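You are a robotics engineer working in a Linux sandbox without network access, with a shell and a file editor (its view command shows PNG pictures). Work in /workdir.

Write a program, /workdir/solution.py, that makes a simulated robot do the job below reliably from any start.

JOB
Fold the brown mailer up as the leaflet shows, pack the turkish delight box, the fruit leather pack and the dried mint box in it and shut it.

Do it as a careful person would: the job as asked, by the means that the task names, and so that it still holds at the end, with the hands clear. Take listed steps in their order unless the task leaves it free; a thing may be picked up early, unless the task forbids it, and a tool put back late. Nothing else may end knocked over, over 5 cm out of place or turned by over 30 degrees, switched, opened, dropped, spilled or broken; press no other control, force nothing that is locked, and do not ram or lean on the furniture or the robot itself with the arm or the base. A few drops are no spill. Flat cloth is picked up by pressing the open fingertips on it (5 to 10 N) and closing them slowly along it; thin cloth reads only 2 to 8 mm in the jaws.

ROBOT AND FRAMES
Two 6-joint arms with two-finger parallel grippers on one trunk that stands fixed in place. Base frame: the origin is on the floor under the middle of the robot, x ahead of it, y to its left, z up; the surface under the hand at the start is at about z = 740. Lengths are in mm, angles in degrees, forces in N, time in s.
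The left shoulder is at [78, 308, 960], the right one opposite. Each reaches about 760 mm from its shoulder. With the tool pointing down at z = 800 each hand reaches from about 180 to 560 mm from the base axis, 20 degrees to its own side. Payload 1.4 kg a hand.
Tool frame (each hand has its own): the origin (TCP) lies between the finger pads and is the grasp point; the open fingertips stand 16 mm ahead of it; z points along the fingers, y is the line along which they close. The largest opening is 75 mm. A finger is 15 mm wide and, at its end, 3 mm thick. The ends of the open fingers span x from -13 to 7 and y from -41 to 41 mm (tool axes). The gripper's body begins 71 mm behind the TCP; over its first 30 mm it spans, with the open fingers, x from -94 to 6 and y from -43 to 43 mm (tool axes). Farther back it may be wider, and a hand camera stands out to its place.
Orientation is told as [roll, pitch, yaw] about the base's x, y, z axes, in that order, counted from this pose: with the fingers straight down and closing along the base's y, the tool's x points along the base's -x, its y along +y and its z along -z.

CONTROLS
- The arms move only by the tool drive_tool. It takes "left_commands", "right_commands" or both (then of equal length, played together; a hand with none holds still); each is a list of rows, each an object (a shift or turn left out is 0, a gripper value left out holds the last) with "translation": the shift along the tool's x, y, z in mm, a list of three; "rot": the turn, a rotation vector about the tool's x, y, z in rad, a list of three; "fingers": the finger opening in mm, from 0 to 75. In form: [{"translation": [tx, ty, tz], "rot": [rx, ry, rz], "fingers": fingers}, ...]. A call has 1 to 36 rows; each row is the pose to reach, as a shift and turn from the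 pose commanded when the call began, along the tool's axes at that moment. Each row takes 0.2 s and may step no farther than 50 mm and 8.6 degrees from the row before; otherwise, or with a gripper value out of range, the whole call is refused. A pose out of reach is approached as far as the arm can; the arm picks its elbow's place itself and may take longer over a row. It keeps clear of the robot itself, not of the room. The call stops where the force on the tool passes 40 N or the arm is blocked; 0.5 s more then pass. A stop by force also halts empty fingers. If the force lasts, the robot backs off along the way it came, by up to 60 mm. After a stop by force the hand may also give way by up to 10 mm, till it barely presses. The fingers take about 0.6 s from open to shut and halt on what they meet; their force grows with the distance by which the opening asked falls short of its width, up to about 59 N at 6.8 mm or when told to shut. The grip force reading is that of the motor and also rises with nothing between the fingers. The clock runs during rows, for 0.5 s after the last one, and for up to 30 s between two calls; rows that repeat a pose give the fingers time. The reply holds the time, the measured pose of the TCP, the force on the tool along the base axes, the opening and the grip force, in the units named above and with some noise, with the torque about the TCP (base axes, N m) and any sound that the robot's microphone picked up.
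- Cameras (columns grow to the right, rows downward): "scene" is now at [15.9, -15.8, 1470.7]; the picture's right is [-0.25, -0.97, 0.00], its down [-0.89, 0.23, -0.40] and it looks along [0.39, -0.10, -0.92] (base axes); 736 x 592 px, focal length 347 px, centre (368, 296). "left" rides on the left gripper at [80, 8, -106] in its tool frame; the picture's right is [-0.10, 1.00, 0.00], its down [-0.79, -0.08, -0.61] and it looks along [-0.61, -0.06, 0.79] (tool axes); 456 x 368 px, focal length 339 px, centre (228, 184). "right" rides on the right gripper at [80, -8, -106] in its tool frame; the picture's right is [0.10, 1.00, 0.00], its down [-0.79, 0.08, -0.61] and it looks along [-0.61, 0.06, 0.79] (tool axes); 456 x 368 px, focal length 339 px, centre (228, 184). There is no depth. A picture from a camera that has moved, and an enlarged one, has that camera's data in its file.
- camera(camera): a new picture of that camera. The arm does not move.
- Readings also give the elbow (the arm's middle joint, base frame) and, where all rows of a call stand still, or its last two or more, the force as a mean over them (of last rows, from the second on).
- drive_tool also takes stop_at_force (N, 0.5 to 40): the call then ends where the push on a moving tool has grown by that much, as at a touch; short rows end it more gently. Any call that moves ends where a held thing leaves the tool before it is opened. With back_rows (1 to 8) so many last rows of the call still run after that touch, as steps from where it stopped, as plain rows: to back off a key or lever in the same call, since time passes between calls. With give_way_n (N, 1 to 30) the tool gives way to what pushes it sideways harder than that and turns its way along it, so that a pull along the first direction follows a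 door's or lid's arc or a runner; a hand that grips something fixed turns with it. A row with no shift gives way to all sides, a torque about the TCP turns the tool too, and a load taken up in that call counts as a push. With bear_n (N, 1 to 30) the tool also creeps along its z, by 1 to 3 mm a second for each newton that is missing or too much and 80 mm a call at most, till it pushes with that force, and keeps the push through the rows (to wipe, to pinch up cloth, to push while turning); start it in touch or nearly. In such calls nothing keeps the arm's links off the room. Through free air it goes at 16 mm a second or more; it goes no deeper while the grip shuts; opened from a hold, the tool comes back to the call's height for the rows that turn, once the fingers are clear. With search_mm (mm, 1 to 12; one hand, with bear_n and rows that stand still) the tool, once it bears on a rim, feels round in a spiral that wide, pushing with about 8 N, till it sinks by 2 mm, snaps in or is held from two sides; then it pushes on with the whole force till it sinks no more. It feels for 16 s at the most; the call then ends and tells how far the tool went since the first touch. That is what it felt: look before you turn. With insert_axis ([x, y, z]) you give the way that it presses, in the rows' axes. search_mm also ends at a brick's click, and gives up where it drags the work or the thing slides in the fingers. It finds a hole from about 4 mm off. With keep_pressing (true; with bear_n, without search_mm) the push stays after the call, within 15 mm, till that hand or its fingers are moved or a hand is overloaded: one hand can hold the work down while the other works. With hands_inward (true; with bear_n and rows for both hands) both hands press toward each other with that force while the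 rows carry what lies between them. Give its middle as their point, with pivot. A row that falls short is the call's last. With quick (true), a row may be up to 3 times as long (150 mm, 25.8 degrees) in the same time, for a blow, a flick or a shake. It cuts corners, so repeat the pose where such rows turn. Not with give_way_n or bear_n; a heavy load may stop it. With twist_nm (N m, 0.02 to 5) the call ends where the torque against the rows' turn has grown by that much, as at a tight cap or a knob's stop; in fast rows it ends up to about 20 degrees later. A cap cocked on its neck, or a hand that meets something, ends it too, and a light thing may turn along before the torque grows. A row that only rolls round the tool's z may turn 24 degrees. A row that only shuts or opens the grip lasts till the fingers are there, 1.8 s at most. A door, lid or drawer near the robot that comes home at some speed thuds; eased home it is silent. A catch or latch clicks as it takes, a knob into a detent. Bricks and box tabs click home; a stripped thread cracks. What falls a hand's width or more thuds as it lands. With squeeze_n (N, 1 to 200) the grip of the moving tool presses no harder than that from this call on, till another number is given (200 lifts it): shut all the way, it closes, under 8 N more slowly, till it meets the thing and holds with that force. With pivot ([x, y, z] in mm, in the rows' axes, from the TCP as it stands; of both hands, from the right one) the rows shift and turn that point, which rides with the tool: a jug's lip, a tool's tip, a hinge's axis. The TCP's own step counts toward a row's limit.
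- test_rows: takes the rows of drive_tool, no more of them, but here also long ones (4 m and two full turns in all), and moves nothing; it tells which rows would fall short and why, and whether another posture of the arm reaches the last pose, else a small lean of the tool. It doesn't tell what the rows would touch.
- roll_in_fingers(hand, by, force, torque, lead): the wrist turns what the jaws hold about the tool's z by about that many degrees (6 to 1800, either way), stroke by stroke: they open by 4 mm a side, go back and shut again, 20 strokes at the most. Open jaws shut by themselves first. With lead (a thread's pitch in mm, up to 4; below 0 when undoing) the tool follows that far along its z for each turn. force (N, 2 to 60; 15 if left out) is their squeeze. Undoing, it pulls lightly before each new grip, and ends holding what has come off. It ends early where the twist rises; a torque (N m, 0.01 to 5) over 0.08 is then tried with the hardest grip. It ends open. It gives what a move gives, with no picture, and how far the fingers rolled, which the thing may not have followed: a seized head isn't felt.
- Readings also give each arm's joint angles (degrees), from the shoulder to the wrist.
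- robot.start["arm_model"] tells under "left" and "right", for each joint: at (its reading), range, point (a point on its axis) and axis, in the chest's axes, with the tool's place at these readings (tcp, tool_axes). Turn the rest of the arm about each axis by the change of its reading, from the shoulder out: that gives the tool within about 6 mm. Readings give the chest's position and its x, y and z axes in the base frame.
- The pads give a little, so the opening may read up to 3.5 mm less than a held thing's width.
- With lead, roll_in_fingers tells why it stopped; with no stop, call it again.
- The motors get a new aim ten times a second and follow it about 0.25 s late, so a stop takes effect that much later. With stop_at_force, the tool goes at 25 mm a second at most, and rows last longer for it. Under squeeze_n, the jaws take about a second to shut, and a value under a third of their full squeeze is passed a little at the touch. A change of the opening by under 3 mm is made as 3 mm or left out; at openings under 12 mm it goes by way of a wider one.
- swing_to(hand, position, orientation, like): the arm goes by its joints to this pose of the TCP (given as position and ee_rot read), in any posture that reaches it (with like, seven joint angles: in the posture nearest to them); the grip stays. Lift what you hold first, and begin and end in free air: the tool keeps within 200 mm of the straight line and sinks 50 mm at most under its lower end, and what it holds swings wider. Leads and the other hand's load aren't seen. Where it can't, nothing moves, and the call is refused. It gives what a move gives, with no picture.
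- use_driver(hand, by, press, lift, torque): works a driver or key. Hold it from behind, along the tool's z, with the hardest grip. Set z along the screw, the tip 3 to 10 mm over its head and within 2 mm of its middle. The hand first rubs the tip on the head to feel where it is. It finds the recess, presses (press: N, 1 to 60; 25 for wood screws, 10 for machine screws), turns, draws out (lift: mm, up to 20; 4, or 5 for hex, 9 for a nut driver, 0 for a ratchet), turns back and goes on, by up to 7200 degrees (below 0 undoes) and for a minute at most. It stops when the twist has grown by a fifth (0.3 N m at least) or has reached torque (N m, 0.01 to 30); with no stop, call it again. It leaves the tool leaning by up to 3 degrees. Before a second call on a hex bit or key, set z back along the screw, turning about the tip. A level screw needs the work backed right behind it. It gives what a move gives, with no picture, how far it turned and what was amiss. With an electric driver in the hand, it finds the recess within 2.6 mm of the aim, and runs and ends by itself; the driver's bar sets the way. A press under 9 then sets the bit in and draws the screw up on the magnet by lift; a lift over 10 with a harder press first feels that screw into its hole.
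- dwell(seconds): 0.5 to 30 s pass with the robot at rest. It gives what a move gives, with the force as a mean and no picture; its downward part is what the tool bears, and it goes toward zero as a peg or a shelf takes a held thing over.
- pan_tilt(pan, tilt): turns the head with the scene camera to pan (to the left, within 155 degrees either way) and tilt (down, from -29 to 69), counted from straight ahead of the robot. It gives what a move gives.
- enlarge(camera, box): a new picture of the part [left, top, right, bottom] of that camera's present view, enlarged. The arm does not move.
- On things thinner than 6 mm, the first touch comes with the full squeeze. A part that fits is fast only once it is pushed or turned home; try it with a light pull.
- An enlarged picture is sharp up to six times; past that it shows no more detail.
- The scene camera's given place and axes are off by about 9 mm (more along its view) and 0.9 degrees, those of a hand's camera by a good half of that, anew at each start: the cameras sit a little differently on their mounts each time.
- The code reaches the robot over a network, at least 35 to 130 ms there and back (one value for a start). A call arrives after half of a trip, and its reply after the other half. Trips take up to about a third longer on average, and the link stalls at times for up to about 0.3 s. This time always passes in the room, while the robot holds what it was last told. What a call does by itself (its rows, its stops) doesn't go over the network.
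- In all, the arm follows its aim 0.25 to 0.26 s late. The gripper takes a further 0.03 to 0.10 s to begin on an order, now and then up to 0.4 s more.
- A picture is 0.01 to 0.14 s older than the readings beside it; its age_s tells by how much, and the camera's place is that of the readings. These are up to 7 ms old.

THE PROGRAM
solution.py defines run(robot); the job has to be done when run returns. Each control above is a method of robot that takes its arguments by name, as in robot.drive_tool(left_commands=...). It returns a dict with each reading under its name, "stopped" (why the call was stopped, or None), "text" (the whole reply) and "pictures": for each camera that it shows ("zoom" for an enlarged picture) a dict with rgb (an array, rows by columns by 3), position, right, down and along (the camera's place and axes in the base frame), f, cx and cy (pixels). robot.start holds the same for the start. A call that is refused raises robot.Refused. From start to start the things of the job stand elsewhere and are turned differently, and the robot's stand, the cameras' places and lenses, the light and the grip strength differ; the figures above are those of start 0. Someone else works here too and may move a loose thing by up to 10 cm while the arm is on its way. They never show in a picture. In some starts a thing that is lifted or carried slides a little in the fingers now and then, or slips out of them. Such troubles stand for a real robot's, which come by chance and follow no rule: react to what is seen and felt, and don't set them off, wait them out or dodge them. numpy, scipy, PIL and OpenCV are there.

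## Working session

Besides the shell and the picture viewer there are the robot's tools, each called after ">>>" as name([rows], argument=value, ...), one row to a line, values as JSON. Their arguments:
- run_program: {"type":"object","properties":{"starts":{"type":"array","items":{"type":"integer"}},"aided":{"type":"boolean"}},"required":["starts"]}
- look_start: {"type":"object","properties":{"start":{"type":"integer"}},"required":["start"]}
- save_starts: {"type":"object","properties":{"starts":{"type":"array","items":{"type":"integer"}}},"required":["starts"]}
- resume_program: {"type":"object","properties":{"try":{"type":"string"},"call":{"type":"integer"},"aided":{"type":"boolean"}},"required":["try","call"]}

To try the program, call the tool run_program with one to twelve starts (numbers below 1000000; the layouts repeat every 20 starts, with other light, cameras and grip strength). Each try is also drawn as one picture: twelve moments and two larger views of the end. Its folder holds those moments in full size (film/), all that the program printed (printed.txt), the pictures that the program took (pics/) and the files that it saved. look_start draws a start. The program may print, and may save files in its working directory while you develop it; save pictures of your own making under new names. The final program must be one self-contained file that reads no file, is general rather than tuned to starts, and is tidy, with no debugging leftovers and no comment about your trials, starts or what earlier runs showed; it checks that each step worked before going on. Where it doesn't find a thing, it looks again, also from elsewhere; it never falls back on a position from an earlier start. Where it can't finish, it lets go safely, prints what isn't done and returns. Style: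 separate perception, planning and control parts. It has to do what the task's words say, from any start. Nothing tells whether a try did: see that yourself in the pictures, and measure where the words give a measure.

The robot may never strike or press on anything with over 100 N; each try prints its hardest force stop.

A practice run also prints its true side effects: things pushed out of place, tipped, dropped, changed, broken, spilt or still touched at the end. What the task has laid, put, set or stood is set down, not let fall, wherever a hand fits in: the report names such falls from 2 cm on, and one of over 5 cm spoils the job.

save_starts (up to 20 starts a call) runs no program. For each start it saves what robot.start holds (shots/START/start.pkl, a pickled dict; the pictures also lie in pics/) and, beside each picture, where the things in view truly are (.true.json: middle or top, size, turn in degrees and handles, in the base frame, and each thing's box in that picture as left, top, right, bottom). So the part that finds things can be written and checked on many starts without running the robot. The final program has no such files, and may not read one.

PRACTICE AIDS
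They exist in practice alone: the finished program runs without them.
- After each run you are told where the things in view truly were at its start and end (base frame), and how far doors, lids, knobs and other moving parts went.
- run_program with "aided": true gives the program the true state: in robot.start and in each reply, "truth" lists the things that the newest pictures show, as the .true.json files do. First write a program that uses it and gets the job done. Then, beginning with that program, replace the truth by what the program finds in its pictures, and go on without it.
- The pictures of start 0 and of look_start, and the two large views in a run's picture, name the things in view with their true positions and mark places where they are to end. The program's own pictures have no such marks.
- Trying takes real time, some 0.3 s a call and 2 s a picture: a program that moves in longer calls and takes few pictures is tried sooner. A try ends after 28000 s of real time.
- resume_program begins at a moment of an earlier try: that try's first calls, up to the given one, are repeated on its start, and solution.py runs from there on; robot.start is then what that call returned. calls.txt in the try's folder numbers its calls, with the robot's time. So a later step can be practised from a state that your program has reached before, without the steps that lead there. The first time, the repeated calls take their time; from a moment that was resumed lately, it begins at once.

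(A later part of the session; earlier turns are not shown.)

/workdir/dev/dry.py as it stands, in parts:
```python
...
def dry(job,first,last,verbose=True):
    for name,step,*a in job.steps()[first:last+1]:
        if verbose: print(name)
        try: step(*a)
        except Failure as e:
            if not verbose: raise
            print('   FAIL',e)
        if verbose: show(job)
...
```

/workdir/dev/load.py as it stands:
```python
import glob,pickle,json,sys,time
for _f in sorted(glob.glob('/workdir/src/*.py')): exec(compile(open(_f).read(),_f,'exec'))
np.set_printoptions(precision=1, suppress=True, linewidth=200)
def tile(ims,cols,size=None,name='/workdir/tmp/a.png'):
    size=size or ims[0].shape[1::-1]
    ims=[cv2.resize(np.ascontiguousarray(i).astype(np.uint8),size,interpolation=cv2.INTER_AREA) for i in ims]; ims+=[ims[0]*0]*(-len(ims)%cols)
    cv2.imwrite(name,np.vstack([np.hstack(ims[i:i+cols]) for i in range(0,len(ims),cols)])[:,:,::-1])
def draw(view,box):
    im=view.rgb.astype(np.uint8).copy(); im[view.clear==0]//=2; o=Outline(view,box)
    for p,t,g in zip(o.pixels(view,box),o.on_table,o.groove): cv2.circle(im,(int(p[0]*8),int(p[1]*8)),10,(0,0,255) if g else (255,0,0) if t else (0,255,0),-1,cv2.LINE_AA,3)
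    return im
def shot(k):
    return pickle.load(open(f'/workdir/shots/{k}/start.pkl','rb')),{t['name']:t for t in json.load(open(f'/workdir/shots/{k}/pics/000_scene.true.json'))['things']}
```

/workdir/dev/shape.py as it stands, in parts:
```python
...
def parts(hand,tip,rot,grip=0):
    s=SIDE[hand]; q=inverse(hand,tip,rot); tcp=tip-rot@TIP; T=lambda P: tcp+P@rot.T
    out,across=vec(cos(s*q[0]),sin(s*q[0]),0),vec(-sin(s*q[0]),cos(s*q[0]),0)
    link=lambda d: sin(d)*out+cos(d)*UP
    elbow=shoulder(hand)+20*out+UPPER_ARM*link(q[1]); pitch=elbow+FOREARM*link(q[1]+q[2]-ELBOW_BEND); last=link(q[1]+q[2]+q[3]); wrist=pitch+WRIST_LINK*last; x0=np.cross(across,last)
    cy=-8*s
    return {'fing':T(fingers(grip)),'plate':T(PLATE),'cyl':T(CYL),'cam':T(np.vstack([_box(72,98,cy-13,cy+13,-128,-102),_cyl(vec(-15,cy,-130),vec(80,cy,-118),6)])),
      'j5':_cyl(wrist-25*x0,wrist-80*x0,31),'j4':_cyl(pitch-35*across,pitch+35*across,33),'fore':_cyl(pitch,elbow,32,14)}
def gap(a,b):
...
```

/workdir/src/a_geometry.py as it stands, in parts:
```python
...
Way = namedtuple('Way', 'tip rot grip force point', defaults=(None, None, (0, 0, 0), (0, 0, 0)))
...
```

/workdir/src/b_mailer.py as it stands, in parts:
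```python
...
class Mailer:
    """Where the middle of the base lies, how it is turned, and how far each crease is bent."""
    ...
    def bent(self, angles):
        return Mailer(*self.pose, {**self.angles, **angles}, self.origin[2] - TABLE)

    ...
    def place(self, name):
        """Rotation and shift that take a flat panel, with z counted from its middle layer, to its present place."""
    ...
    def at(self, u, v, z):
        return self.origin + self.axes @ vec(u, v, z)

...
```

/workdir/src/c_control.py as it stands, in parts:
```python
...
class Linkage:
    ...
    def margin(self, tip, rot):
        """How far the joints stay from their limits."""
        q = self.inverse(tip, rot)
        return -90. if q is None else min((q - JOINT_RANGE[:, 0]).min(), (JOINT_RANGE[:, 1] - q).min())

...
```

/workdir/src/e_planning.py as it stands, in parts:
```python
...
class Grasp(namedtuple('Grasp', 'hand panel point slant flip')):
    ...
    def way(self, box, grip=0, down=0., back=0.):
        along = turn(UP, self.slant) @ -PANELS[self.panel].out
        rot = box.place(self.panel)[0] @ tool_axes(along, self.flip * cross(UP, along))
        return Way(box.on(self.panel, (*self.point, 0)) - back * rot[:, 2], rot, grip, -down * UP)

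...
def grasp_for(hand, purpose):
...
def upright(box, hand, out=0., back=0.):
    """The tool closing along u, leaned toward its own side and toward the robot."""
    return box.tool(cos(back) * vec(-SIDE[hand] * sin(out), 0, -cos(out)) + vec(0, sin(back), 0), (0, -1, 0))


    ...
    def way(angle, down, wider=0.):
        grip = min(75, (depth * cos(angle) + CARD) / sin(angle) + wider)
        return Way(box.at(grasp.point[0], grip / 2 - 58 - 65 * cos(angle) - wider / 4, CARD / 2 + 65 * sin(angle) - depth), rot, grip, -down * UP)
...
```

```bash
cd /workdir; cat > tmp/scan5.py <<'E'
exec(open('/workdir/dev/dry.py').read().split("if __name__")[0])
def plate(h,w): return min(np.hypot(np.maximum(Q[:,0]-150,0),np.maximum(abs(Q[:,2]-885)-15,0)).min() for k,Q in parts(h,w.tip,w.rot,w.grip).items() if k!='fore')
h='right'
for x in (335,362,395):
  box=Mailer(x,-30,-90)
  for tau,sl in ((62,20),(62,35),(70,20),(70,35),(70,45),(78,20),(78,35)):
    g=grasp_for(h,'front wall')._replace(slant=sl,point=(30,-107)); rot=g.way(box.bent({'front wall':tau})).rot; n=box.bent({'front wall':tau}).place('front wall')[0][:,2]
    W=[Way(box.at(30,-132,z)+12*n,rot,24) for z in (3,50)]+[g.way(box.bent({'front wall':tau}))]
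    out=[]
    for pu,po,pb in ((-15,15,0),(-15,25,0),(-30,15,0),(-15,15,-10)):
        p=Way(box.at(pu,-34,3),upright(box,'left',po,pb),0); P=parts('left',p.tip,p.rot,0)
        out.append(f"g{min(gap(P,parts(h,w.tip,w.rot,w.grip))[0] for w in W):.0f} m{NOM['left'].margin(p.tip,p.rot):.0f} p{plate('left',p):.0f}")
    print(x,tau,sl,f"m{min(NOM[h].margin(w.tip,w.rot) for w in W):.0f} p{min(plate(h,w) for w in W):.0f} t{min(Q[:,2].min() for k,Q in parts(h,W[0].tip,rot,24).items() if k!='fing')-740:.0f}",*out,sep=' | ')
E
python3 tmp/scan5.py
```

```text
335 | 62 | 20 | m21 p0 t59 | g15 m64 p53 | g37 m61 p53 | g30 m65 p53 | g23 m52 p75
335 | 62 | 35 | m7 p0 t42 | g49 m64 p53 | g60 m61 p53 | g62 m65 p53 | g56 m52 p75
335 | 70 | 20 | m23 p0 t67 | g13 m64 p53 | g34 m61 p53 | g28 m65 p53 | g19 m52 p75
335 | 70 | 35 | m10 p0 t43 | g43 m64 p53 | g53 m61 p53 | g52 m65 p53 | g50 m52 p75
335 | 70 | 45 | m3 p0 t19 | g47 m64 p53 | g56 m61 p53 | g57 m65 p53 | g55 m52 p75
335 | 78 | 20 | m27 p0 t75 | g13 m64 p53 | g29 m61 p53 | g26 m65 p53 | g17 m52 p75
335 | 78 | 35 | m14 p0 t44 | g31 m64 p53 | g44 m61 p53 | g42 m65 p53 | g45 m52 p75
362 | 62 | 20 | m22 p0 t59 | g15 m61 p80 | g37 m67 p80 | g30 m62 p80 | g23 m47 p102
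362 | 62 | 35 | m10 p0 t42 | g49 m61 p80 | g60 m67 p80 | g62 m62 p80 | g56 m47 p102
362 | 70 | 20 | m26 p5 t67 | g13 m61 p80 | g34 m67 p80 | g28 m62 p80 | g19 m47 p102
362 | 70 | 35 | m13 p4 t43 | g43 m61 p80 | g53 m67 p80 | g52 m62 p80 | g50 m47 p102
362 | 70 | 45 | m7 p4 t19 | g47 m61 p80 | g56 m67 p80 | g57 m62 p80 | g55 m47 p102
362 | 78 | 20 | m31 p22 t75 | g13 m61 p80 | g29 m67 p80 | g26 m62 p80 | g17 m47 p102
362 | 78 | 35 | m18 p20 t44 | g31 m61 p80 | g44 m67 p80 | g42 m62 p80 | g45 m47 p102
395 | 62 | 20 | m25 p9 t59 | g15 m56 p113 | g37 m67 p113 | g30 m57 p113 | g23 m41 p135
395 | 62 | 35 | m14 p9 t42 | g49 m56 p113 | g60 m67 p113 | g62 m57 p113 | g56 m41 p135
395 | 70 | 20 | m30 p36 t67 | g13 m56 p113 | g34 m67 p113 | g28 m57 p113 | g19 m41 p135
395 | 70 | 35 | m18 p35 t43 | g43 m56 p113 | g53 m67 p113 | g52 m57 p113 | g50 m41 p135
395 | 70 | 45 | m13 p18 t19 | g47 m56 p113 | g56 m67 p113 | g57 m57 p113 | g55 m41 p135
395 | 78 | 20 | m35 p55 t75 | g13 m56 p113 | g29 m67 p113 | g26 m57 p113 | g17 m41 p135
395 | 78 | 35 | m24 p53 t44 | g31 m56 p113 | g44 m67 p113 | g42 m57 p113 | g45 m41 p135
```

```bash
cd /workdir; ls; wc -l src/*.py dev/*.py; cat src/a_geometry.py src/b_mailer.py
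```

```text
__pycache__
dev
mk.sh
pics
runs
shots
solution.py
src
start0
tmp
z.sh
    85 src/a_geometry.py
   101 src/b_mailer.py
   212 src/c_control.py
   467 src/d_perception.py
   288 src/e_planning.py
   592 src/f_job.py
    77 dev/b_model.py
   266 dev/c_control.py
    42 dev/d_aid.py
    82 dev/dry.py
    10 dev/e1.py
    17 dev/e2.py
    18 dev/e3.py
    10 dev/e4.py
   521 dev/f_fold.py
    56 dev/fake.py
    43 dev/geo.py
     5 dev/io.py
    52 dev/kin.py
    77 dev/lib0.py
    13 dev/load.py
    10 dev/mont.py
   117 dev/overlay.py
   197 dev/p_fit.py
    15 dev/rect.py
    41 dev/shape.py
    34 dev/t_cal.py
    21 dev/t_cal2.py
    17 dev/t_cal3.py
    25 dev/t_cal4.py
    18 dev/t_cal5.py
    12 dev/t_survey.py
     5 dev/x.py
    28 dev/x_cal.py
  3574 total
"""Folds the brown mailer up, packs the three things in it and shuts it.

The parts, in order: geometry, the mailer, control, perception, planning, the job.
Lengths are in mm, angles in degrees, forces in N. "Tip" is the point between the ends of the fingers.
"""
import copy
import itertools
import re
from collections import namedtuple

import cv2
import numpy as np
from scipy.ndimage import gaussian_filter1d
from scipy.optimize import least_squares
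from scipy.spatial.transform import Rotation

HANDS = ('left', 'right')
SIDE = {'left': -1, 'right': 1}
OTHER = {'left': 'right', 'right': 'left'}
UP = np.array([0., 0., 1.])
TABLE = 740.


class Failure(Exception):
    """A step that could not be done."""


# ================================================================== geometry

def vec(*a):
    return np.array(a, float)


def unit(a):
    a = np.asarray(a, float)
    return a / np.linalg.norm(a)


def sin(deg):
    return np.sin(np.radians(deg))


def cos(deg):
    return np.cos(np.radians(deg))


def cross(a, b):
    return vec(a[1] * b[2] - a[2] * b[1], a[2] * b[0] - a[0] * b[2], a[0] * b[1] - a[1] * b[0])


def spin(degrees):
    """The rotation matrix of a rotation vector."""
    return cv2.Rodrigues(np.radians(np.asarray(degrees, float)))[0]


def spin_of(rot):
    return Rotation.from_matrix(rot).as_rotvec(degrees=True)


def turn(axis, deg):
    return spin(unit(axis) * deg)


def wrapped(deg, period=360):
    return (deg + period / 2) % period - period / 2


def tool_axes(along, camera_side):
    """Tool orientation from the way the fingers point and the side that its camera is on."""
    z = unit(along)
    x = unit(np.asarray(camera_side, float) - np.dot(camera_side, z) * z)
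    return np.column_stack([x, cross(z, x), z])


def inside(outline, points):
    """How far points lie inside a convex outline."""
    along = np.roll(outline, -1, 0)[:, :2] - outline[:, :2]
    normal = np.column_stack([-along[:, 1], along[:, 0]]) / np.linalg.norm(along, axis=1)[:, None]
    normal *= np.sign(normal[0] @ (outline.mean(0) - outline[0])[:2])
    return (points[..., :2] @ normal.T - (outline[:, :2] * normal).sum(1)).min(-1)


Way = namedtuple('Way', 'tip rot grip force point', defaults=(None, None, (0, 0, 0), (0, 0, 0)))
Way.__doc__ = 'A pose of the tip, the opening, and the force that a point of the tool (counted from the tip) shall exert.'


# ================================================================ the mailer

CARD = 3.
Panel = namedtuple('Panel', 'parent hinge out outline')


def _panels():
    """The blank laid flat: u to the right, v toward the lid. Each panel turns up about its hinge."""
    def mirrored(half):
        return half + [(-u, v) for u, v in half[::-1]]
    table = {
        'base': (None, (0, 0), (0, 0), mirrored([(93.4, -56.5), (93.4, 56.5)])),
        'front wall': ('base', (0, -56.5), (0, -1), mirrored([(90, -56.5), (90, -121.5)])),
        'back wall': ('base', (0, 56.5), (0, 1), mirrored([(90, 56.5), (90, 121.5)])),
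        'lid': ('back wall', (0, 121.5), (0, 1), mirrored([(81.7, 121.5), (81.7, 231.8)])),
        'tuck flap': ('lid', (0, 231.8), (0, 1), mirrored([(77.2, 231.8), (77.2, 271), (71.5, 285), (57, 291)]))}
    ear = [(90, 120), (118, 117.6), (142.2, 103.8), (142.2, 63.5), (138.4, 59.6), (90, 59.5)]
    wing = [(81.7, 124.4), (90, 125.6), (99.6, 129.7), (110, 136.8), (118.7, 145.6), (127.5, 156.8), (137, 170.3),
            (137, 205), (81.7, 224.4)]
    for hand, s in SIDE.items():
        for name, parent, hinge, outline in (
                (' front ear', 'front wall', 90, [(u, -v) for u, v in ear]),
                (' back ear', 'back wall', 90, ear),
                (' lid wing', 'lid', 81.7, wing),
                (' outer wall', 'base', 93.4, [(93.4, -58), (158.3, -58), (158.3, 58), (93.4, 58)]),
                (' wall top', hand + ' outer wall', 158.3, [(158.3, -56), (165.2, -56), (165.2, 56), (158.3, 56)]),
                (' inner wall', hand + ' wall top', 165.2, [(165.2, -54), (227.5, -50.7), (227.5, 50.7), (165.2, 54)])):
            table[hand + name] = (parent, (s * hinge, 0), (s, 0), [(s * u, v) for u, v in outline])
    return {name: Panel(parent, vec(*hinge, 0), vec(*out, 0), np.array([(u, v, 0) for u, v in outline], float))
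            for name, (parent, hinge, out, outline) in table.items()}


PANELS = _panels()


def side_angles(hand, outer, top, inner):
    return {hand + ' outer wall': outer, hand + ' wall top': top, hand + ' inner wall': inner}


def sprung_back(angle):
    """Where a crease comes to rest after it was held at this angle for some seconds."""
    return .635 * (angle - 12)


class Mailer:
    """Where the middle of the base lies, how it is turned, and how far each crease is bent."""

    def __init__(self, x, y, yaw, angles=None, lift=0.):
        self.origin, self.yaw, self.angles = vec(x, y, TABLE + lift), yaw, dict(angles or {})
        self.axes = turn(UP, yaw)
        self._places = {'base': (self.axes, self.origin + CARD / 2 * UP)}

    @property
    def pose(self):
        return vec(*self.origin[:2], self.yaw)

    def angle(self, name):
        return self.angles.get(name, 0.)

    def bent(self, angles):
        return Mailer(*self.pose, {**self.angles, **angles}, self.origin[2] - TABLE)

    def put(self, pose, lift=0.):
        return Mailer(*pose, self.angles, lift)

    def towards(self, other, count):
        """States that lead evenly from this one to another."""
        return [Mailer(*(self.pose + t * (other.pose - self.pose)),
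                       {name: self.angle(name) + t * (other.angle(name) - self.angle(name)) for name in PANELS})
                for t in np.arange(1, count + 1) / count]

    def distance(self, other):
        """How far the corners of the base lie from those of another state."""
        return np.linalg.norm(self.origin - other.origin) + 110 * np.radians(abs(wrapped(self.yaw - other.yaw)))

    def place(self, name):
        """Rotation and shift that take a flat panel, with z counted from its middle layer, to its present place."""
        if name not in self._places:
            panel = PANELS[name]
            rot, shift = self.place(panel.parent)
            fold = turn(cross(panel.out, UP), self.angle(name))
            self._places[name] = rot @ fold, shift + rot @ (panel.hinge - fold @ panel.hinge)
        return self._places[name]

    def on(self, name, points):
        rot, shift = self.place(name)
        return np.asarray(points, float) @ rot.T + shift

    def at(self, u, v, z):
        return self.origin + self.axes @ vec(u, v, z)

    def local(self, points):
        return (np.asarray(points) - self.origin) @ self.axes

    def tool(self, along, camera_side):
        return self.axes @ tool_axes(along, camera_side)

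    def way(self, place, rot=None, grip=None, force=(0, 0, 0), point=(0, 0, 0)):
        return Way(self.at(*place), rot, grip, self.axes @ vec(*force), point)
```

```bash
cd /workdir; cat src/c_control.py
```

```text
# =================================================================== control

UPPER_ARM, FOREARM, WRIST_LINK, ELBOW_BEND = 264., 252.2, 74., 13.76
TIP = vec(0, 0, 16)                                    # from the TCP, in tool axes
WRIST = vec(-44.1, 0, -182.3)                          # from the tip, as are the next two
PALM = vec(6, 0, -87)
HULL = np.array([(x, y, z) for x, z in ((-94, -87), (-94, -110), (6, -87)) for y in (-43, 43)]
                + [(98, 0, -118), (-75, 0, -210), (-10, 0, -210), (0, 0, 0)], float)
POINTING_DOWN = np.diag([-1., 1., -1.])
JOINT_RANGE = np.array([[-148, 173], [-88, 118], [24, 175], [-88, 88], [2, 178], [-118, 118]], float)
JOINT_STIFFNESS = vec(80, 80, 80, 11, 11, 11)          # N m / rad
JOINT_FRICTION = vec(.3, .65, .45, .4, .4, .1)         # degrees by which a motor trails its command
JOINT_PLAY = vec(.16, 0, 0, .06, .03, 0)               # degrees by which a link trails its motor
LONGEST_LEAD = 80                                      # mm that the command may run ahead of the tool


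class Linkage:
    """The geometry of one arm. Its errors are those of the six joints' zeros and of the shoulder's place."""

    def __init__(self, hand, errors=np.zeros(9)):
        self.hand, self.zero = hand, errors[:6]
        self.shoulder = vec(60, -300 * SIDE[hand], 960) + errors[6:9]

    def inverse(self, tip, rot):
        """The motor angles for a pose, or None out of reach."""
        s, z = SIDE[self.hand], rot[:, 2]
        wrist = tip + rot @ WRIST - self.shoulder
        swing = np.degrees(np.arctan2(wrist[1], wrist[0]))
        out, across = vec(cos(swing), sin(swing), 0), vec(-sin(swing), cos(swing), 0)
        link = unit(z - (z @ across) * across)
        joint = wrist - WRIST_LINK * link
        r, h = joint @ out - 20, joint[2]
        d = np.hypot(r, h)
        if not UPPER_ARM - FOREARM < d < UPPER_ARM + FOREARM:
            return None
        lift = 90 - np.degrees(np.arctan2(h, r) + np.arccos((UPPER_ARM ** 2 + d * d - FOREARM ** 2) / (2 * UPPER_ARM * d)))
        elbow = 180 + ELBOW_BEND - np.degrees(np.arccos((UPPER_ARM ** 2 + FOREARM ** 2 - d * d) / (2 * UPPER_ARM * FOREARM)))
        pitch = 180 - np.degrees(np.arctan2(link @ out, -link[2])) - lift - elbow
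        yaw = 90 - s * np.degrees(np.arctan2(z @ across, z @ link))
        x = cross(across, link)
        roll = s * np.degrees(np.arctan2(rot[:, 0] @ cross(z, x), rot[:, 0] @ x))
        return vec(s * swing, lift, elbow, pitch, yaw, roll) - self.zero

    def forward(self, angles, point=(0, 0, 0)):
        """The tip, the tool's orientation, and the Jacobian (m / rad) of a point of the tool."""
        s, q = SIDE[self.hand], angles + self.zero
        out, across = vec(cos(s * q[0]), sin(s * q[0]), 0), vec(-sin(s * q[0]), cos(s * q[0]), 0)

        def link(deg):
            return sin(deg) * out + cos(deg) * UP
        lift = self.shoulder + 20 * out
        elbow = lift + UPPER_ARM * link(q[1])
        pitch = elbow + FOREARM * link(q[1] + q[2] - ELBOW_BEND)
        last = link(q[1] + q[2] + q[3])
        wrist = pitch + WRIST_LINK * last
        z = cos(s * (90 - q[4])) * last + sin(s * (90 - q[4])) * across
        unrolled = cross(across, last)
        x = cos(s * q[5]) * unrolled + sin(s * q[5]) * cross(z, unrolled)
        rot = np.column_stack([x, cross(z, x), z])
        tip = wrist - rot @ WRIST
        axes = (self.shoulder, s * UP), (lift, across), (elbow, across), (pitch, across), (wrist, s * unrolled), (wrist, s * z)
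        return tip, rot, np.column_stack([cross(axis, tip + rot @ point - on) / 1000 for on, axis in axes])

    def margin(self, tip, rot):
        """How far the joints stay from their limits."""
        q = self.inverse(tip, rot)
        return -90. if q is None else min((q - JOINT_RANGE[:, 0]).min(), (JOINT_RANGE[:, 1] - q).min())

    def solve(self, way):
        """The motor angles for a way, with the tool leaned outward or inward as little as is needed to get there."""
        across = cross(way.tip - self.shoulder, UP)
        for lean in sorted(np.arange(-30, 60, .5), key=abs):
            rot = turn(across, lean) @ way.rot
            if self.margin(way.tip, rot) >= 3:
                return self.inverse(way.tip, rot)
        raise Failure('%s is out of reach of the %s hand' % (np.round(way.tip), self.hand))


class Arms:
    """Moves the tips along paths, aiming off by what friction, sag and the wanted force bend the soft joints."""

    def __init__(self, robot):
        self.robot, self.reading, self.sounds = robot, robot.start, ''
        self.nominal = {hand: Linkage(hand) for hand in HANDS}
        self.linkage = dict(self.nominal)
        self.trim = {hand: np.zeros(6) for hand in HANDS}
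        self.drift = {hand: np.zeros(6) for hand in HANDS}
        self.command = {hand: self.told_pose(hand) for hand in HANDS}
        self.goal = {hand: Way(*self.pose(hand), self.width(hand), np.zeros(3), np.zeros(3)) for hand in HANDS}

    def told_pose(self, hand):
        rot = Rotation.from_euler('xyz', self.reading[hand + '_ee_rot'], degrees=True).as_matrix() @ POINTING_DOWN
        return np.array(self.reading[hand + '_position']) + rot @ TIP, rot

    def motors(self, hand):
        angles = self.nominal[hand].inverse(*self.told_pose(hand))
        return np.delete(self.reading[hand + '_joint angles'], 2) if angles is None else angles

    def joints(self, hand):
        return self.motors(hand) - JOINT_PLAY * self.drift[hand] / JOINT_FRICTION

    def pose(self, hand):
        return self.linkage[hand].forward(self.joints(hand))[:2]

    def width(self, hand):
        return float(np.clip(self.reading[hand + '_gripper_width'], 0, 75))

    def recalibrate(self, hand, errors):
        angles = self.linkage[hand].solve(self.goal[hand])
        self.linkage[hand] = Linkage(hand, errors)
        tip, rot, _ = self.linkage[hand].forward(angles)
        self.goal[hand] = self.goal[hand]._replace(tip=tip, rot=rot)

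    def settle(self, hand):
        """In free air: from now on aim off by as much as the hand has come to rest off its goal."""
        self.trim[hand] = np.clip(self.trim[hand] + self.linkage[hand].solve(self.goal[hand]) - self.joints(hand), -3, 3)

    def wait(self, seconds):
        self.reading = self.robot.dwell(seconds=seconds)
        self.sounds += ' '.join(re.findall('heard:.*', self.reading['text']))

    def swing(self, hand, *ways, start=None):
        """A path through these ways along which the joints turn evenly and the hand does not dip."""
        def lowest(tip, rot):
            return (tip + HULL @ rot.T)[:, 2].min()
        path, a, linkage = [], start or self.goal[hand], self.linkage[hand]
        for b in ways:
            q0, q1 = linkage.solve(a), linkage.solve(b)
            floor = min(lowest(a.tip, a.rot), lowest(b.tip, b.rot))
            count = int(np.abs(q1 - q0).max() / 10) + 1
            for t in np.arange(1, count) / count:
                tip, rot, _ = linkage.forward(q0 + t * (q1 - q0))
                path.append(Way(tip + max(0, floor - lowest(tip, rot)) * UP, rot, b.grip))
            path.append(b)
            a = b
        return path

    def move(self, paths, step=35, rest=0, **options):
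        """Play {hand: [Way, ...]} at up to step mm a row, then rest for so many rows."""
        steps = {hand: self._steps(hand, path, step) for hand, path in paths.items()}
        count = max(len(s) for s in steps.values()) + rest
        steps = {hand: s + s[-1:] * (count - len(s)) for hand, s in steps.items()}
        self.sounds = ''
        for _ in range(6):
            steps = self._play(steps, options)
            if not steps:
                return
            if 'left the tool' not in self.reading['stopped']:
                break
            options = {}
        for hand in HANDS:
            self.goal[hand] = Way(*self.pose(hand), self.goal[hand].grip, np.zeros(3), np.zeros(3))
        raise Failure(self.reading['stopped'])

    def _steps(self, hand, path, step):
        steps, a = [], self.goal[hand]
        for b in path:
            b = Way(vec(*b.tip), a.rot if b.rot is None else b.rot, a.grip if b.grip is None else b.grip, vec(*b.force), vec(*b.point))
            twist = spin_of(a.rot.T @ b.rot)
            count = int(np.ceil(max(1, np.linalg.norm(b.tip - a.tip) / step, np.linalg.norm(b.force - a.force) / (1 + step / 6),
                                    np.linalg.norm(twist) / min(7, 2 + step / 3), abs(b.grip - a.grip) / 25)))
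            for t in np.arange(1, count + 1) / count:
                steps.append(Way(a.tip + t * (b.tip - a.tip), a.rot @ spin(t * twist), a.grip + t * (b.grip - a.grip),
                                 a.force + t * (b.force - a.force), a.point + t * (b.point - a.point)))
            a = b
        return steps

    def _aims(self, hand, steps):
        """For each row: the pose to command, the way that it serves, and the allowance for friction."""
        linkage = self.linkage[hand]
        aims, drift, before, (tip0, rot0) = [], self.drift[hand], linkage.solve(self.goal[hand]), self.command[hand]
        for way in steps:
            q = linkage.solve(way)
            drift = np.clip(drift + 3 * (q - before), -JOINT_FRICTION, JOINT_FRICTION)
            before = q
            jacobian = linkage.forward(q, way.point)[2]
            bend = jacobian.T @ way.force / JOINT_STIFFNESS
            bend = np.degrees(bend) * min(1, LONGEST_LEAD / (1000 * np.linalg.norm(jacobian @ bend) + 1e-6))
            q = q + drift * (1 + JOINT_PLAY / JOINT_FRICTION) + self.trim[hand] + bend
            tip, rot, _ = self.nominal[hand].forward(np.clip(q, JOINT_RANGE[:, 0] - [0, 0, 6, 0, 0, 0], JOINT_RANGE[:, 1]))
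            twist = spin_of(rot0.T @ rot)
            count = int(np.ceil(max(1, np.linalg.norm(tip - tip0) / 46, np.linalg.norm(twist) / 8.3)))
            aims += [(tip0 + t * (tip - tip0), rot0 @ spin(t * twist), way, drift) for t in np.arange(1, count + 1) / count]
            tip0, rot0 = tip, rot
        return aims

    def _play(self, steps, options):
        """Drive through the steps. After a stop, return those that are left, for both hands."""
        aims = {hand: self._aims(hand, s) for hand, s in steps.items()}
        count = max(len(a) for a in aims.values())
        aims = {hand: a + a[-1:] * (count - len(a)) for hand, a in aims.items()}
        for first in range(0, count, 36):
            rows = {}
            for hand, a in aims.items():
                tip0, rot0 = self.command[hand]
                rows[hand + '_commands'] = [
                    {'translation': (rot0.T @ (tip - rot @ TIP - tip0) + TIP).tolist(),
                     'rot': np.radians(spin_of(rot0.T @ rot)).tolist(), 'fingers': float(np.clip(way.grip, 0, 75))}
                    for tip, rot, way, _ in a[first:first + 36]]
            self.reading = self.robot.drive_tool(**rows, **options)
            self.sounds += ' '.join(re.findall('heard:.*', self.reading['text']))
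            stop = re.search(r'row (\d+)', self.reading['stopped'] or '')
            last = min(count, first + (int(stop[1]) if stop else 36)) - 1
            for hand, a in aims.items():
                tip, rot, self.goal[hand], self.drift[hand] = a[last]
                self.command[hand] = tip, rot
            if self.reading['stopped']:
                self.command = {hand: self.told_pose(hand) for hand in HANDS}
                return {hand: [a[2] for a in aims[hand][last:]] if hand in aims else [self.goal[hand]] for hand in HANDS}
        return None
```

```bash
cd /workdir; cat src/e_planning.py
```

```text
# ================================================================== planning

TRUNK = 150.                                            # the robot's own front
PARKED = vec(-15, -20, 95, 70, 90, 0)                   # joint angles that leave the head camera a free view
# Places of the mailer (x, y, yaw) that the arms can serve, the handiest first:
FRONT_POSES = (362, -50, -90), (362, 50, -90), (395, -90, -90), (432, -120, -90), (362, 130, -90), (362, 230, -90)
SIDE_POSES = (350, 0, -90), (372, 0, -90), (335, 0, -90), (340, 90, -90), (320, -40, -92)
LID_POSE = 385, 0, -90
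Places = namedtuple('Places', 'front sides lid')


class Grasp(namedtuple('Grasp', 'hand panel point slant flip')):
    """A pinch on a panel: the point, the slant from square to the crease, and the side that the hand's camera is on."""

    def way(self, box, grip=0, down=0., back=0.):
        along = turn(UP, self.slant) @ -PANELS[self.panel].out
        rot = box.place(self.panel)[0] @ tool_axes(along, self.flip * cross(UP, along))
        return Way(box.on(self.panel, (*self.point, 0)) - back * rot[:, 2], rot, grip, -down * UP)

    def outward(self, box):
        return box.place(self.panel)[0] @ PANELS[self.panel].out


def grasp_for(hand, purpose):
    panel, (u, v), slant, flip = {
        'front wall': ('front wall', (55, -107), 20, -1),
        'anchor': ('front wall', (46, -101), 47, -1),
        'front ear': (hand + ' front ear', (122, -97), -84, 1),
        'back ear': (hand + ' back ear', (120, 85), -17, 1),
        'low back wall': (hand + ' back ear', (122, 92), 9, 1),
        'high back wall': (hand + ' back ear', (122, 92), 45, 1),
        'side': (hand + ' inner wall', (205, 0), -15, 1),
        'wing': (hand + ' lid wing', (118, 188), 45, 1),
        'flap': ('tuck flap', (30, 270), -38, 1)}[purpose]
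    s = SIDE[hand]
    return Grasp(hand, panel, (s * u, v), s * slant, s * flip)


def parked(linkage):
    return Way(*linkage.forward(PARKED)[:2], 75)


def upright(box, hand, out=0., back=0.):
    """The tool closing along u, leaned toward its own side and toward the robot."""
    return box.tool(cos(back) * vec(-SIDE[hand] * sin(out), 0, -cos(out)) + vec(0, sin(back), 0), (0, -1, 0))


def stand_by(box, hand):
    return box.way((SIDE[hand] * 235, -20, 170), upright(box, hand, 35))


def hull(way):
    return way.tip + HULL @ way.rot.T


def lever_way(box, hand, place, finger, rock, grip, force=(0, 0, 0), both=False):
    """The open hand astride the front wall, rocked toward the lid, with its outer (1) or inner (-1) finger at a place."""
    rot = box.axes @ turn((-1, 0, 0), rock) @ tool_axes(-UP, (SIDE[hand], 0, 0))
    point = vec(0, 37 * finger * np.sign(-rot[:, 1] @ box.axes[:, 1]), 0)
    return Way(box.at(*place) - rot @ point, rot, grip, box.axes @ vec(*force), point * (not both))


def gather_ways(grasp, box):
    """To close the upright hand on a front wall that stands a little off the table, and rise with it.

    The wall's edge stays on the outer pad while the inner fingertip climbs the wall."""
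    rest, rot = box.angle('front wall'), grasp.way(box.bent({'front wall': 90})).rot
    depth = min(65 * sin(rest), 121.5 + grasp.point[1])

    def way(angle, down, wider=0.):
        grip = min(75, (depth * cos(angle) + CARD) / sin(angle) + wider)
        return Way(box.at(grasp.point[0], grip / 2 - 58 - 65 * cos(angle) - wider / 4, CARD / 2 + 65 * sin(angle) - depth), rot, grip, -down * UP)
    low = way(rest, 0, 24)
    return ([low._replace(tip=low.tip + height * UP) for height in (70, 32)], [low, way(rest, 3, 24)],
            [way(angle, 7) for angle in np.geomspace(rest + 1, 90, 12)[:-1]] + [way(90, 7)._replace(grip=0)])


def scoop_ways(grasp, box, bent, depth, gap, clear):
    """To get one finger under an edge that stands off the table, and close on the panel while bending it up.

    Gives the ways to come near, to enter and to close, and the grasp that results."""
    end, out = grasp.way(bent, down=4), grasp.outward(bent)
    normal, along = bent.place(grasp.panel)[0][:, 2], end.rot[:, 2]
    under = box.on(grasp.panel, vec(*grasp.point, 0) + depth * PANELS[grasp.panel].out) - depth * out - (CARD / 2 + clear) * normal
    short = max(0, (TABLE + 3 - under[2]) / out[2])
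    under, end = under + short * out, end._replace(tip=end.tip + short * out)
    touch = under + (clear + 4) * normal

    def way(finger, grip, force=(0, 0, 0)):
        return Way(finger + normal * grip / 2, end.rot, grip, force)
    return ([way(under - 45 * along + 25 * UP, gap), way(under - 28 * along, gap)],
            [way(under - 14 * along, gap), way(under, gap, 2 * along * (short > 0))],
            [way(touch, gap - 2 * clear - 8), way(touch + .1 * (end.tip - touch), 10), way(touch + .3 * (end.tip - touch), 0), end],
            grasp._replace(point=tuple(vec(*grasp.point) + short * PANELS[grasp.panel].out[:2])))


def side_bent(box, hand, outer, inner):
    """The side when it is led by its inner wall: the middle one of its three creases gives little."""
    return box.bent(side_angles(hand, outer, 2 + .1 * inner, inner))


def inward(box, hand, angle):
    """The direction in which an outer wall rises at this angle."""
    return box.axes @ vec(-SIDE[hand] * sin(angle), 0, cos(angle))


def roll_ways(box, hand):
    """To stand a creased side up between the fingers and roll its inner wall down: ways to come near, raise, and squeeze."""
    s, rest = SIDE[hand], box.angle(hand + ' outer wall')

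    def way(finger, lean, back, grip, push=(0, 0, 0)):
        rot = box.tool(-cos(back) * vec(s * cos(lean), 0, sin(lean)) + vec(0, sin(back), 0), (0, -1, 0))
        return Way(finger + grip / 2 * inward(box, hand, lean), rot, grip, push)

    def outer_finger(angle, height, lean, back, grip, push=0., off=0.):
        finger = box.at(s * (93.4 + height * cos(angle)), 32, CARD / 2 + height * sin(angle)) - (CARD / 2 + off) * inward(box, hand, angle)
        return way(finger, lean, back, grip, push * inward(box, hand, angle))

    def inner_finger(out, up, lean):
        finger = box.at(s * (93.4 + 72 * cos(rest) + out), 32, CARD / 2 + 72 * sin(rest) + up)
        return way(finger - 66 * inward(box, hand, lean), lean, 34, 66)
    raised = [outer_finger(a, 50, max(30, a - 25), 30 + 10 * (a - rest) / (90 - rest), 50, 1.5 * (a - rest) / 40)
              for a in np.linspace(rest + 12, 90, 6)]
    return ([inner_finger(30, 100, 50), inner_finger(25, 48, 50)],
            [inner_finger(-10, 42, 38), outer_finger(rest + 8, 50, 30, 30, 54, off=3), *raised],
            [outer_finger(90, 42, 78, 44, 45, 1), outer_finger(90, 32, 88, 50, 38, 1),
             outer_finger(90, 32, 90, 50, 10), outer_finger(90, 32, 90, 50, 10)._replace(grip=0)])


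def wing_way(box, hand, out, front, rear, along=178, push=0.):
    """The fingers so far outside a wing's crease, and so far before and behind the lid."""
    s, rot = SIDE[hand], box.place('lid')[0]
    return Way(box.on('lid', (s * (81.7 + out), along, (front - rear) / 2)), rot @ tool_axes((-s * cos(35), -sin(35), 0), (0, 1, 0)),
               front + rear, -s * push * rot[:, 0])


def corner_way(box, hand, lid, flap, wider=0., lift=0., squeezed=False):
    """The hand astride the corner of lid and flap, with the force that holds them at these angles."""
    s, reach, bent = SIDE[hand], 42, box.bent({'lid': lid, 'tuck flap': flap})
    lid_axes, flap_axes = bent.place('lid')[0], bent.place('tuck flap')[0]
    rear, front = bent.on('lid', (s * 5, 231.8 - reach, -CARD / 2)), bent.on('tuck flap', (s * 5, 231.8 + reach, -CARD / 2))
    across = unit(rear - front)
    if across[2] < -sin(10):
        across = cos(10) * box.axes[:, 1] - sin(10) * UP
    width = (rear - front) @ lid_axes[:, 2] / (across @ lid_axes[:, 2])
    down, out = cross(across, box.axes[:, 0]), s * box.axes[:, 0]
    lid_torque = 6 * (lid - max(box.angle('lid'), sprung_back(lid)))
    if squeezed:
        force = lid_torque / 110 * lid_axes[:, 2] - 4.5 * lid_axes[:, 1]
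    else:
        press = 5 * (flap - max(box.angle('tuck flap'), sprung_back(flap))) / reach
        force = press * flap_axes[:, 2] - (press * (reach + 110 * cos(flap)) - lid_torque) / (110 * sin(flap)) * flap_axes[:, 1]
    return Way(front + width / 2 * across - lift * down, tool_axes(cos(25) * down - sin(25) * out, out), min(75, width + wider), force)


def lid_way(box, hand, lid, back, grip, press=0., lift=0.):
    """The rear finger on the lid, with the tool leaned toward the robot."""
    s, bent = SIDE[hand], box.bent({'lid': lid})
    rot = turn(box.axes[:, 0], back) @ box.tool((-s * sin(25), 0, -cos(25)), (s, 0, 0))
    across = rot[:, 1] * np.sign(rot[:, 1] @ box.axes[:, 1])
    return Way(bent.on('lid', (s * 5, 190, -CARD / 2)) - grip / 2 * across + lift * UP, rot, grip, press * bent.place('lid')[0][:, 2])


def footprint(box):
    return [box.on(name, panel.outline) for name, panel in PANELS.items()]


def room_for(table, box):
    """How far the flat blank stays from what stands on the table."""
    return table.free(box.at(0, 0, 0) + RIM_POINT @ box.axes.T)


def work_places(table):
    """Where the mailer is to lie while its front wall, its sides and its lid are folded."""
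    def best(poses, front):
        def merit(box):
            support = table.inside([box.at(u, front, 0) for u in (-70, 70)])
            return min(0, support - 15) + min(0, room_for(table, box) - 30)
        return max((Mailer(*pose) for pose in poses), key=merit)
    return Places(best(FRONT_POSES, -130), best(SIDE_POSES, -57), Mailer(*LID_POSE))


def busy_area(table, blank, places):
    """For each cell of the table, how far it lies from where the blank and the hands that fold it will be."""
    swept = drag_route(table, blank, places.front) + drag_route(table, places.front, places.sides)
    beside = [[box.at(u, v, 0) for u in (-270, 270) for v in (-150, 120)] for box in (places.sides, places.lid)]
    return distance_to(covered([outline for box in swept for outline in footprint(box)] + beside))


def reachable(linkage, table, way, margin=6):
    points = hull(way)
    return linkage.margin(way.tip, way.rot) > margin and points[:, 0].min() > TRUNK + 25 and table.free(points) > 5


def item_way(pose, lean, height=0., grip=75, down=0.):
    """The hand across an item, with its camera toward the item's yaw."""
    along = vec(cos(pose[2]), sin(pose[2]), 0)
    return Way(vec(*pose[:2], TABLE + height), tool_axes(sin(lean) * along - cos(lean) * UP, along), grip, -down * UP)


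def item_grasp(linkage, table, pose):
    """The pose and the least lean with which an item can be taken, or None."""
    options = [(vec(*pose[:2], pose[2] + flip), lean) for flip in (0, 180) for lean in range(-28, 9, 4)]
    options = [(abs(lean) - .2 * min(30, linkage.margin(*item_way(turned, lean)[:2])), turned, lean) for turned, lean in options
               if all(reachable(linkage, table, item_way(turned, lean, height)) for height in (0, 70))]
    return min(options, key=lambda option: option[0])[1:] if options else None


def finger_room(item, pose, others):
    """The free gap beside an item where the fingers come down."""
    side = vec(-sin(pose[2]), cos(pose[2]), 0)
    spots = vec(*pose[:2], 0) + np.array([d * side + a * cross(side, UP) for d in (-item.size[1] / 2, item.size[1] / 2) for a in (-22, 0, 22)])
    return min([100.] + [-inside(other[:4], spots).max() for other in others])


def resting_place(linkage, table, busy, others, item, lean):
    """A free place for an item out of the way of the folding, from which it is easy to take again."""
    s, options = SIDE[linkage.hand], []
    for x, y, yaw in itertools.product(range(240, 640, 20), range(200, 540, 20), (-60, -30, 0, 30, 90, 150, 180)):
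        pose = vec(x, -s * y, -s * yaw)
        corners = block(item._replace(size=item.size + (20, 50, 0)), pose)
        room = min([table.inside(corners), table.free(corners) - 20] + [-inside(other[:4], np.vstack([corners, corners.mean(0)])).max() for other in others]
                   + [-inside(corners[:4], other).max() for other in others])
        if room > 10:
            clear = sample(busy, cells(corners)).min()
            options.append((min(clear, 35) - .03 * np.hypot(x - 400, y - 380) - .02 * abs(yaw - 90), pose))
    for _, pose in sorted(options, key=lambda option: -option[0]):
        if all(reachable(linkage, table, item_way(pose, lean, height), 10) for height in (0, 70)):
            return pose
    raise Failure('there is no room to put the %s aside' % item.name)


def pressing(linkage, place, down=0., drag=np.zeros(3)):
    """The shut fingers on a place, leaned a little toward their own shoulder."""
    out = unit((place - linkage.shoulder) * (1, 1, 0))
    return Way(place, tool_axes(.15 * out - UP, -out), 0, drag - down * UP)


def drag_route(table, box, goal):
    """The states through which the blank slides to its goal, straight or round a corner, keeping off what stands there."""
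    routes = [box.towards(goal, 8)] + [box.towards(via, 6) + via.towards(goal, 4) for via in (
        goal.put((x, *goal.pose[1:])) for x in (min(box.pose[0], goal.pose[0]), goal.pose[0] - 50))]
    return max(routes, key=lambda route: min(25, *[room_for(table, state) for state in route[1:]]))


def drag_points(linkages, table, box, goal):
    """Where the hands press on the blank to slide it: both if they can, else the nearer one alone."""
    def lean(hand, place):
        way = pressing(linkages[hand], place)
        try:
            rot = linkages[hand].forward(linkages[hand].solve(way))[1]
        except Failure:
            return np.inf
        return np.linalg.norm(spin_of(rot.T @ way.rot))
    spots = [(u, 0, CARD) for u in (-190, -125, -50, 50, 125, 190)] + [(u, v, CARD) for u in (-60, 60) for v in (90, 180)]
    cost = {(hand, spot): max(lean(hand, state.at(*spot)) + 1000 * (table.inside(state.at(*spot)) < 25 or state.at(*spot)[0] < TRUNK + 90)
                              for state in [box] + box.towards(goal, 2)) for hand in HANDS for spot in spots}
    pairs = [(cost['left', a] + cost['right', b] + .05 * np.linalg.norm(vec(*a) + b - (0, 100, 0)), {'left': a, 'right': b})
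             for a in spots for b in spots if min((state.at(*a) - state.at(*b))[1] for state in (box, goal)) > 190]
    if pairs and min(pair[0] for pair in pairs) < 50:
        return min(pairs, key=lambda pair: pair[0])[1]
    hand = 'right' if box.origin[1] < 0 else 'left'
    return {hand: min(spots, key=lambda spot: cost[hand, spot] + .1 * np.hypot(spot[0], spot[1] - 60))}


def sighting_ways(linkage, table, box, count=9):
    """Poses from which a hand's camera sees the flat blank, as unlike in their joint angles as can be."""
    s, options = SIDE[linkage.hand], []
    for tilt, heading, roll in itertools.product((5, 25, 45, 62), range(0, 360, 30), range(0, 360, 30)):
        rot = tool_axes((sin(tilt) * cos(heading), sin(tilt) * sin(heading), -cos(tilt)), (cos(roll), sin(roll), 0))
        sight = rot @ vec(-.61, .06 * s, .79)
        for distance in (270, 330, 390) if sight[2] < -.7 else ():
            way = Way(box.at(s * 20, 40, 0) - distance * sight - rot @ vec(80, -8 * s, -122), rot, 75)
            points = hull(way)
            if points[:, 2].min() > TABLE + 60 and points[:, 0].min() > TRUNK + 45 and table.free(points) > 40 and reachable(linkage, table, way, 10):
                options.append((linkage.inverse(way.tip, rot) * (2, 2, 1.5, 1, 1, .5), way))
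                break
    if not options:
        raise Failure('the %s hand finds no place to look at the mailer from' % linkage.hand)
    chosen = [min(options, key=lambda option: np.linalg.norm(option[0] - np.mean([o[0] for o in options], 0)))]
    while len(chosen) < count:
        chosen.append(max(options, key=lambda option: min(np.linalg.norm(option[0] - c[0]) for c in chosen)))
    tour = [chosen.pop(0)]
    while chosen:
        tour.append(chosen.pop(int(np.argmin([np.linalg.norm(c[0] - tour[-1][0]) for c in chosen]))))
    return [way for _, way in tour]
```

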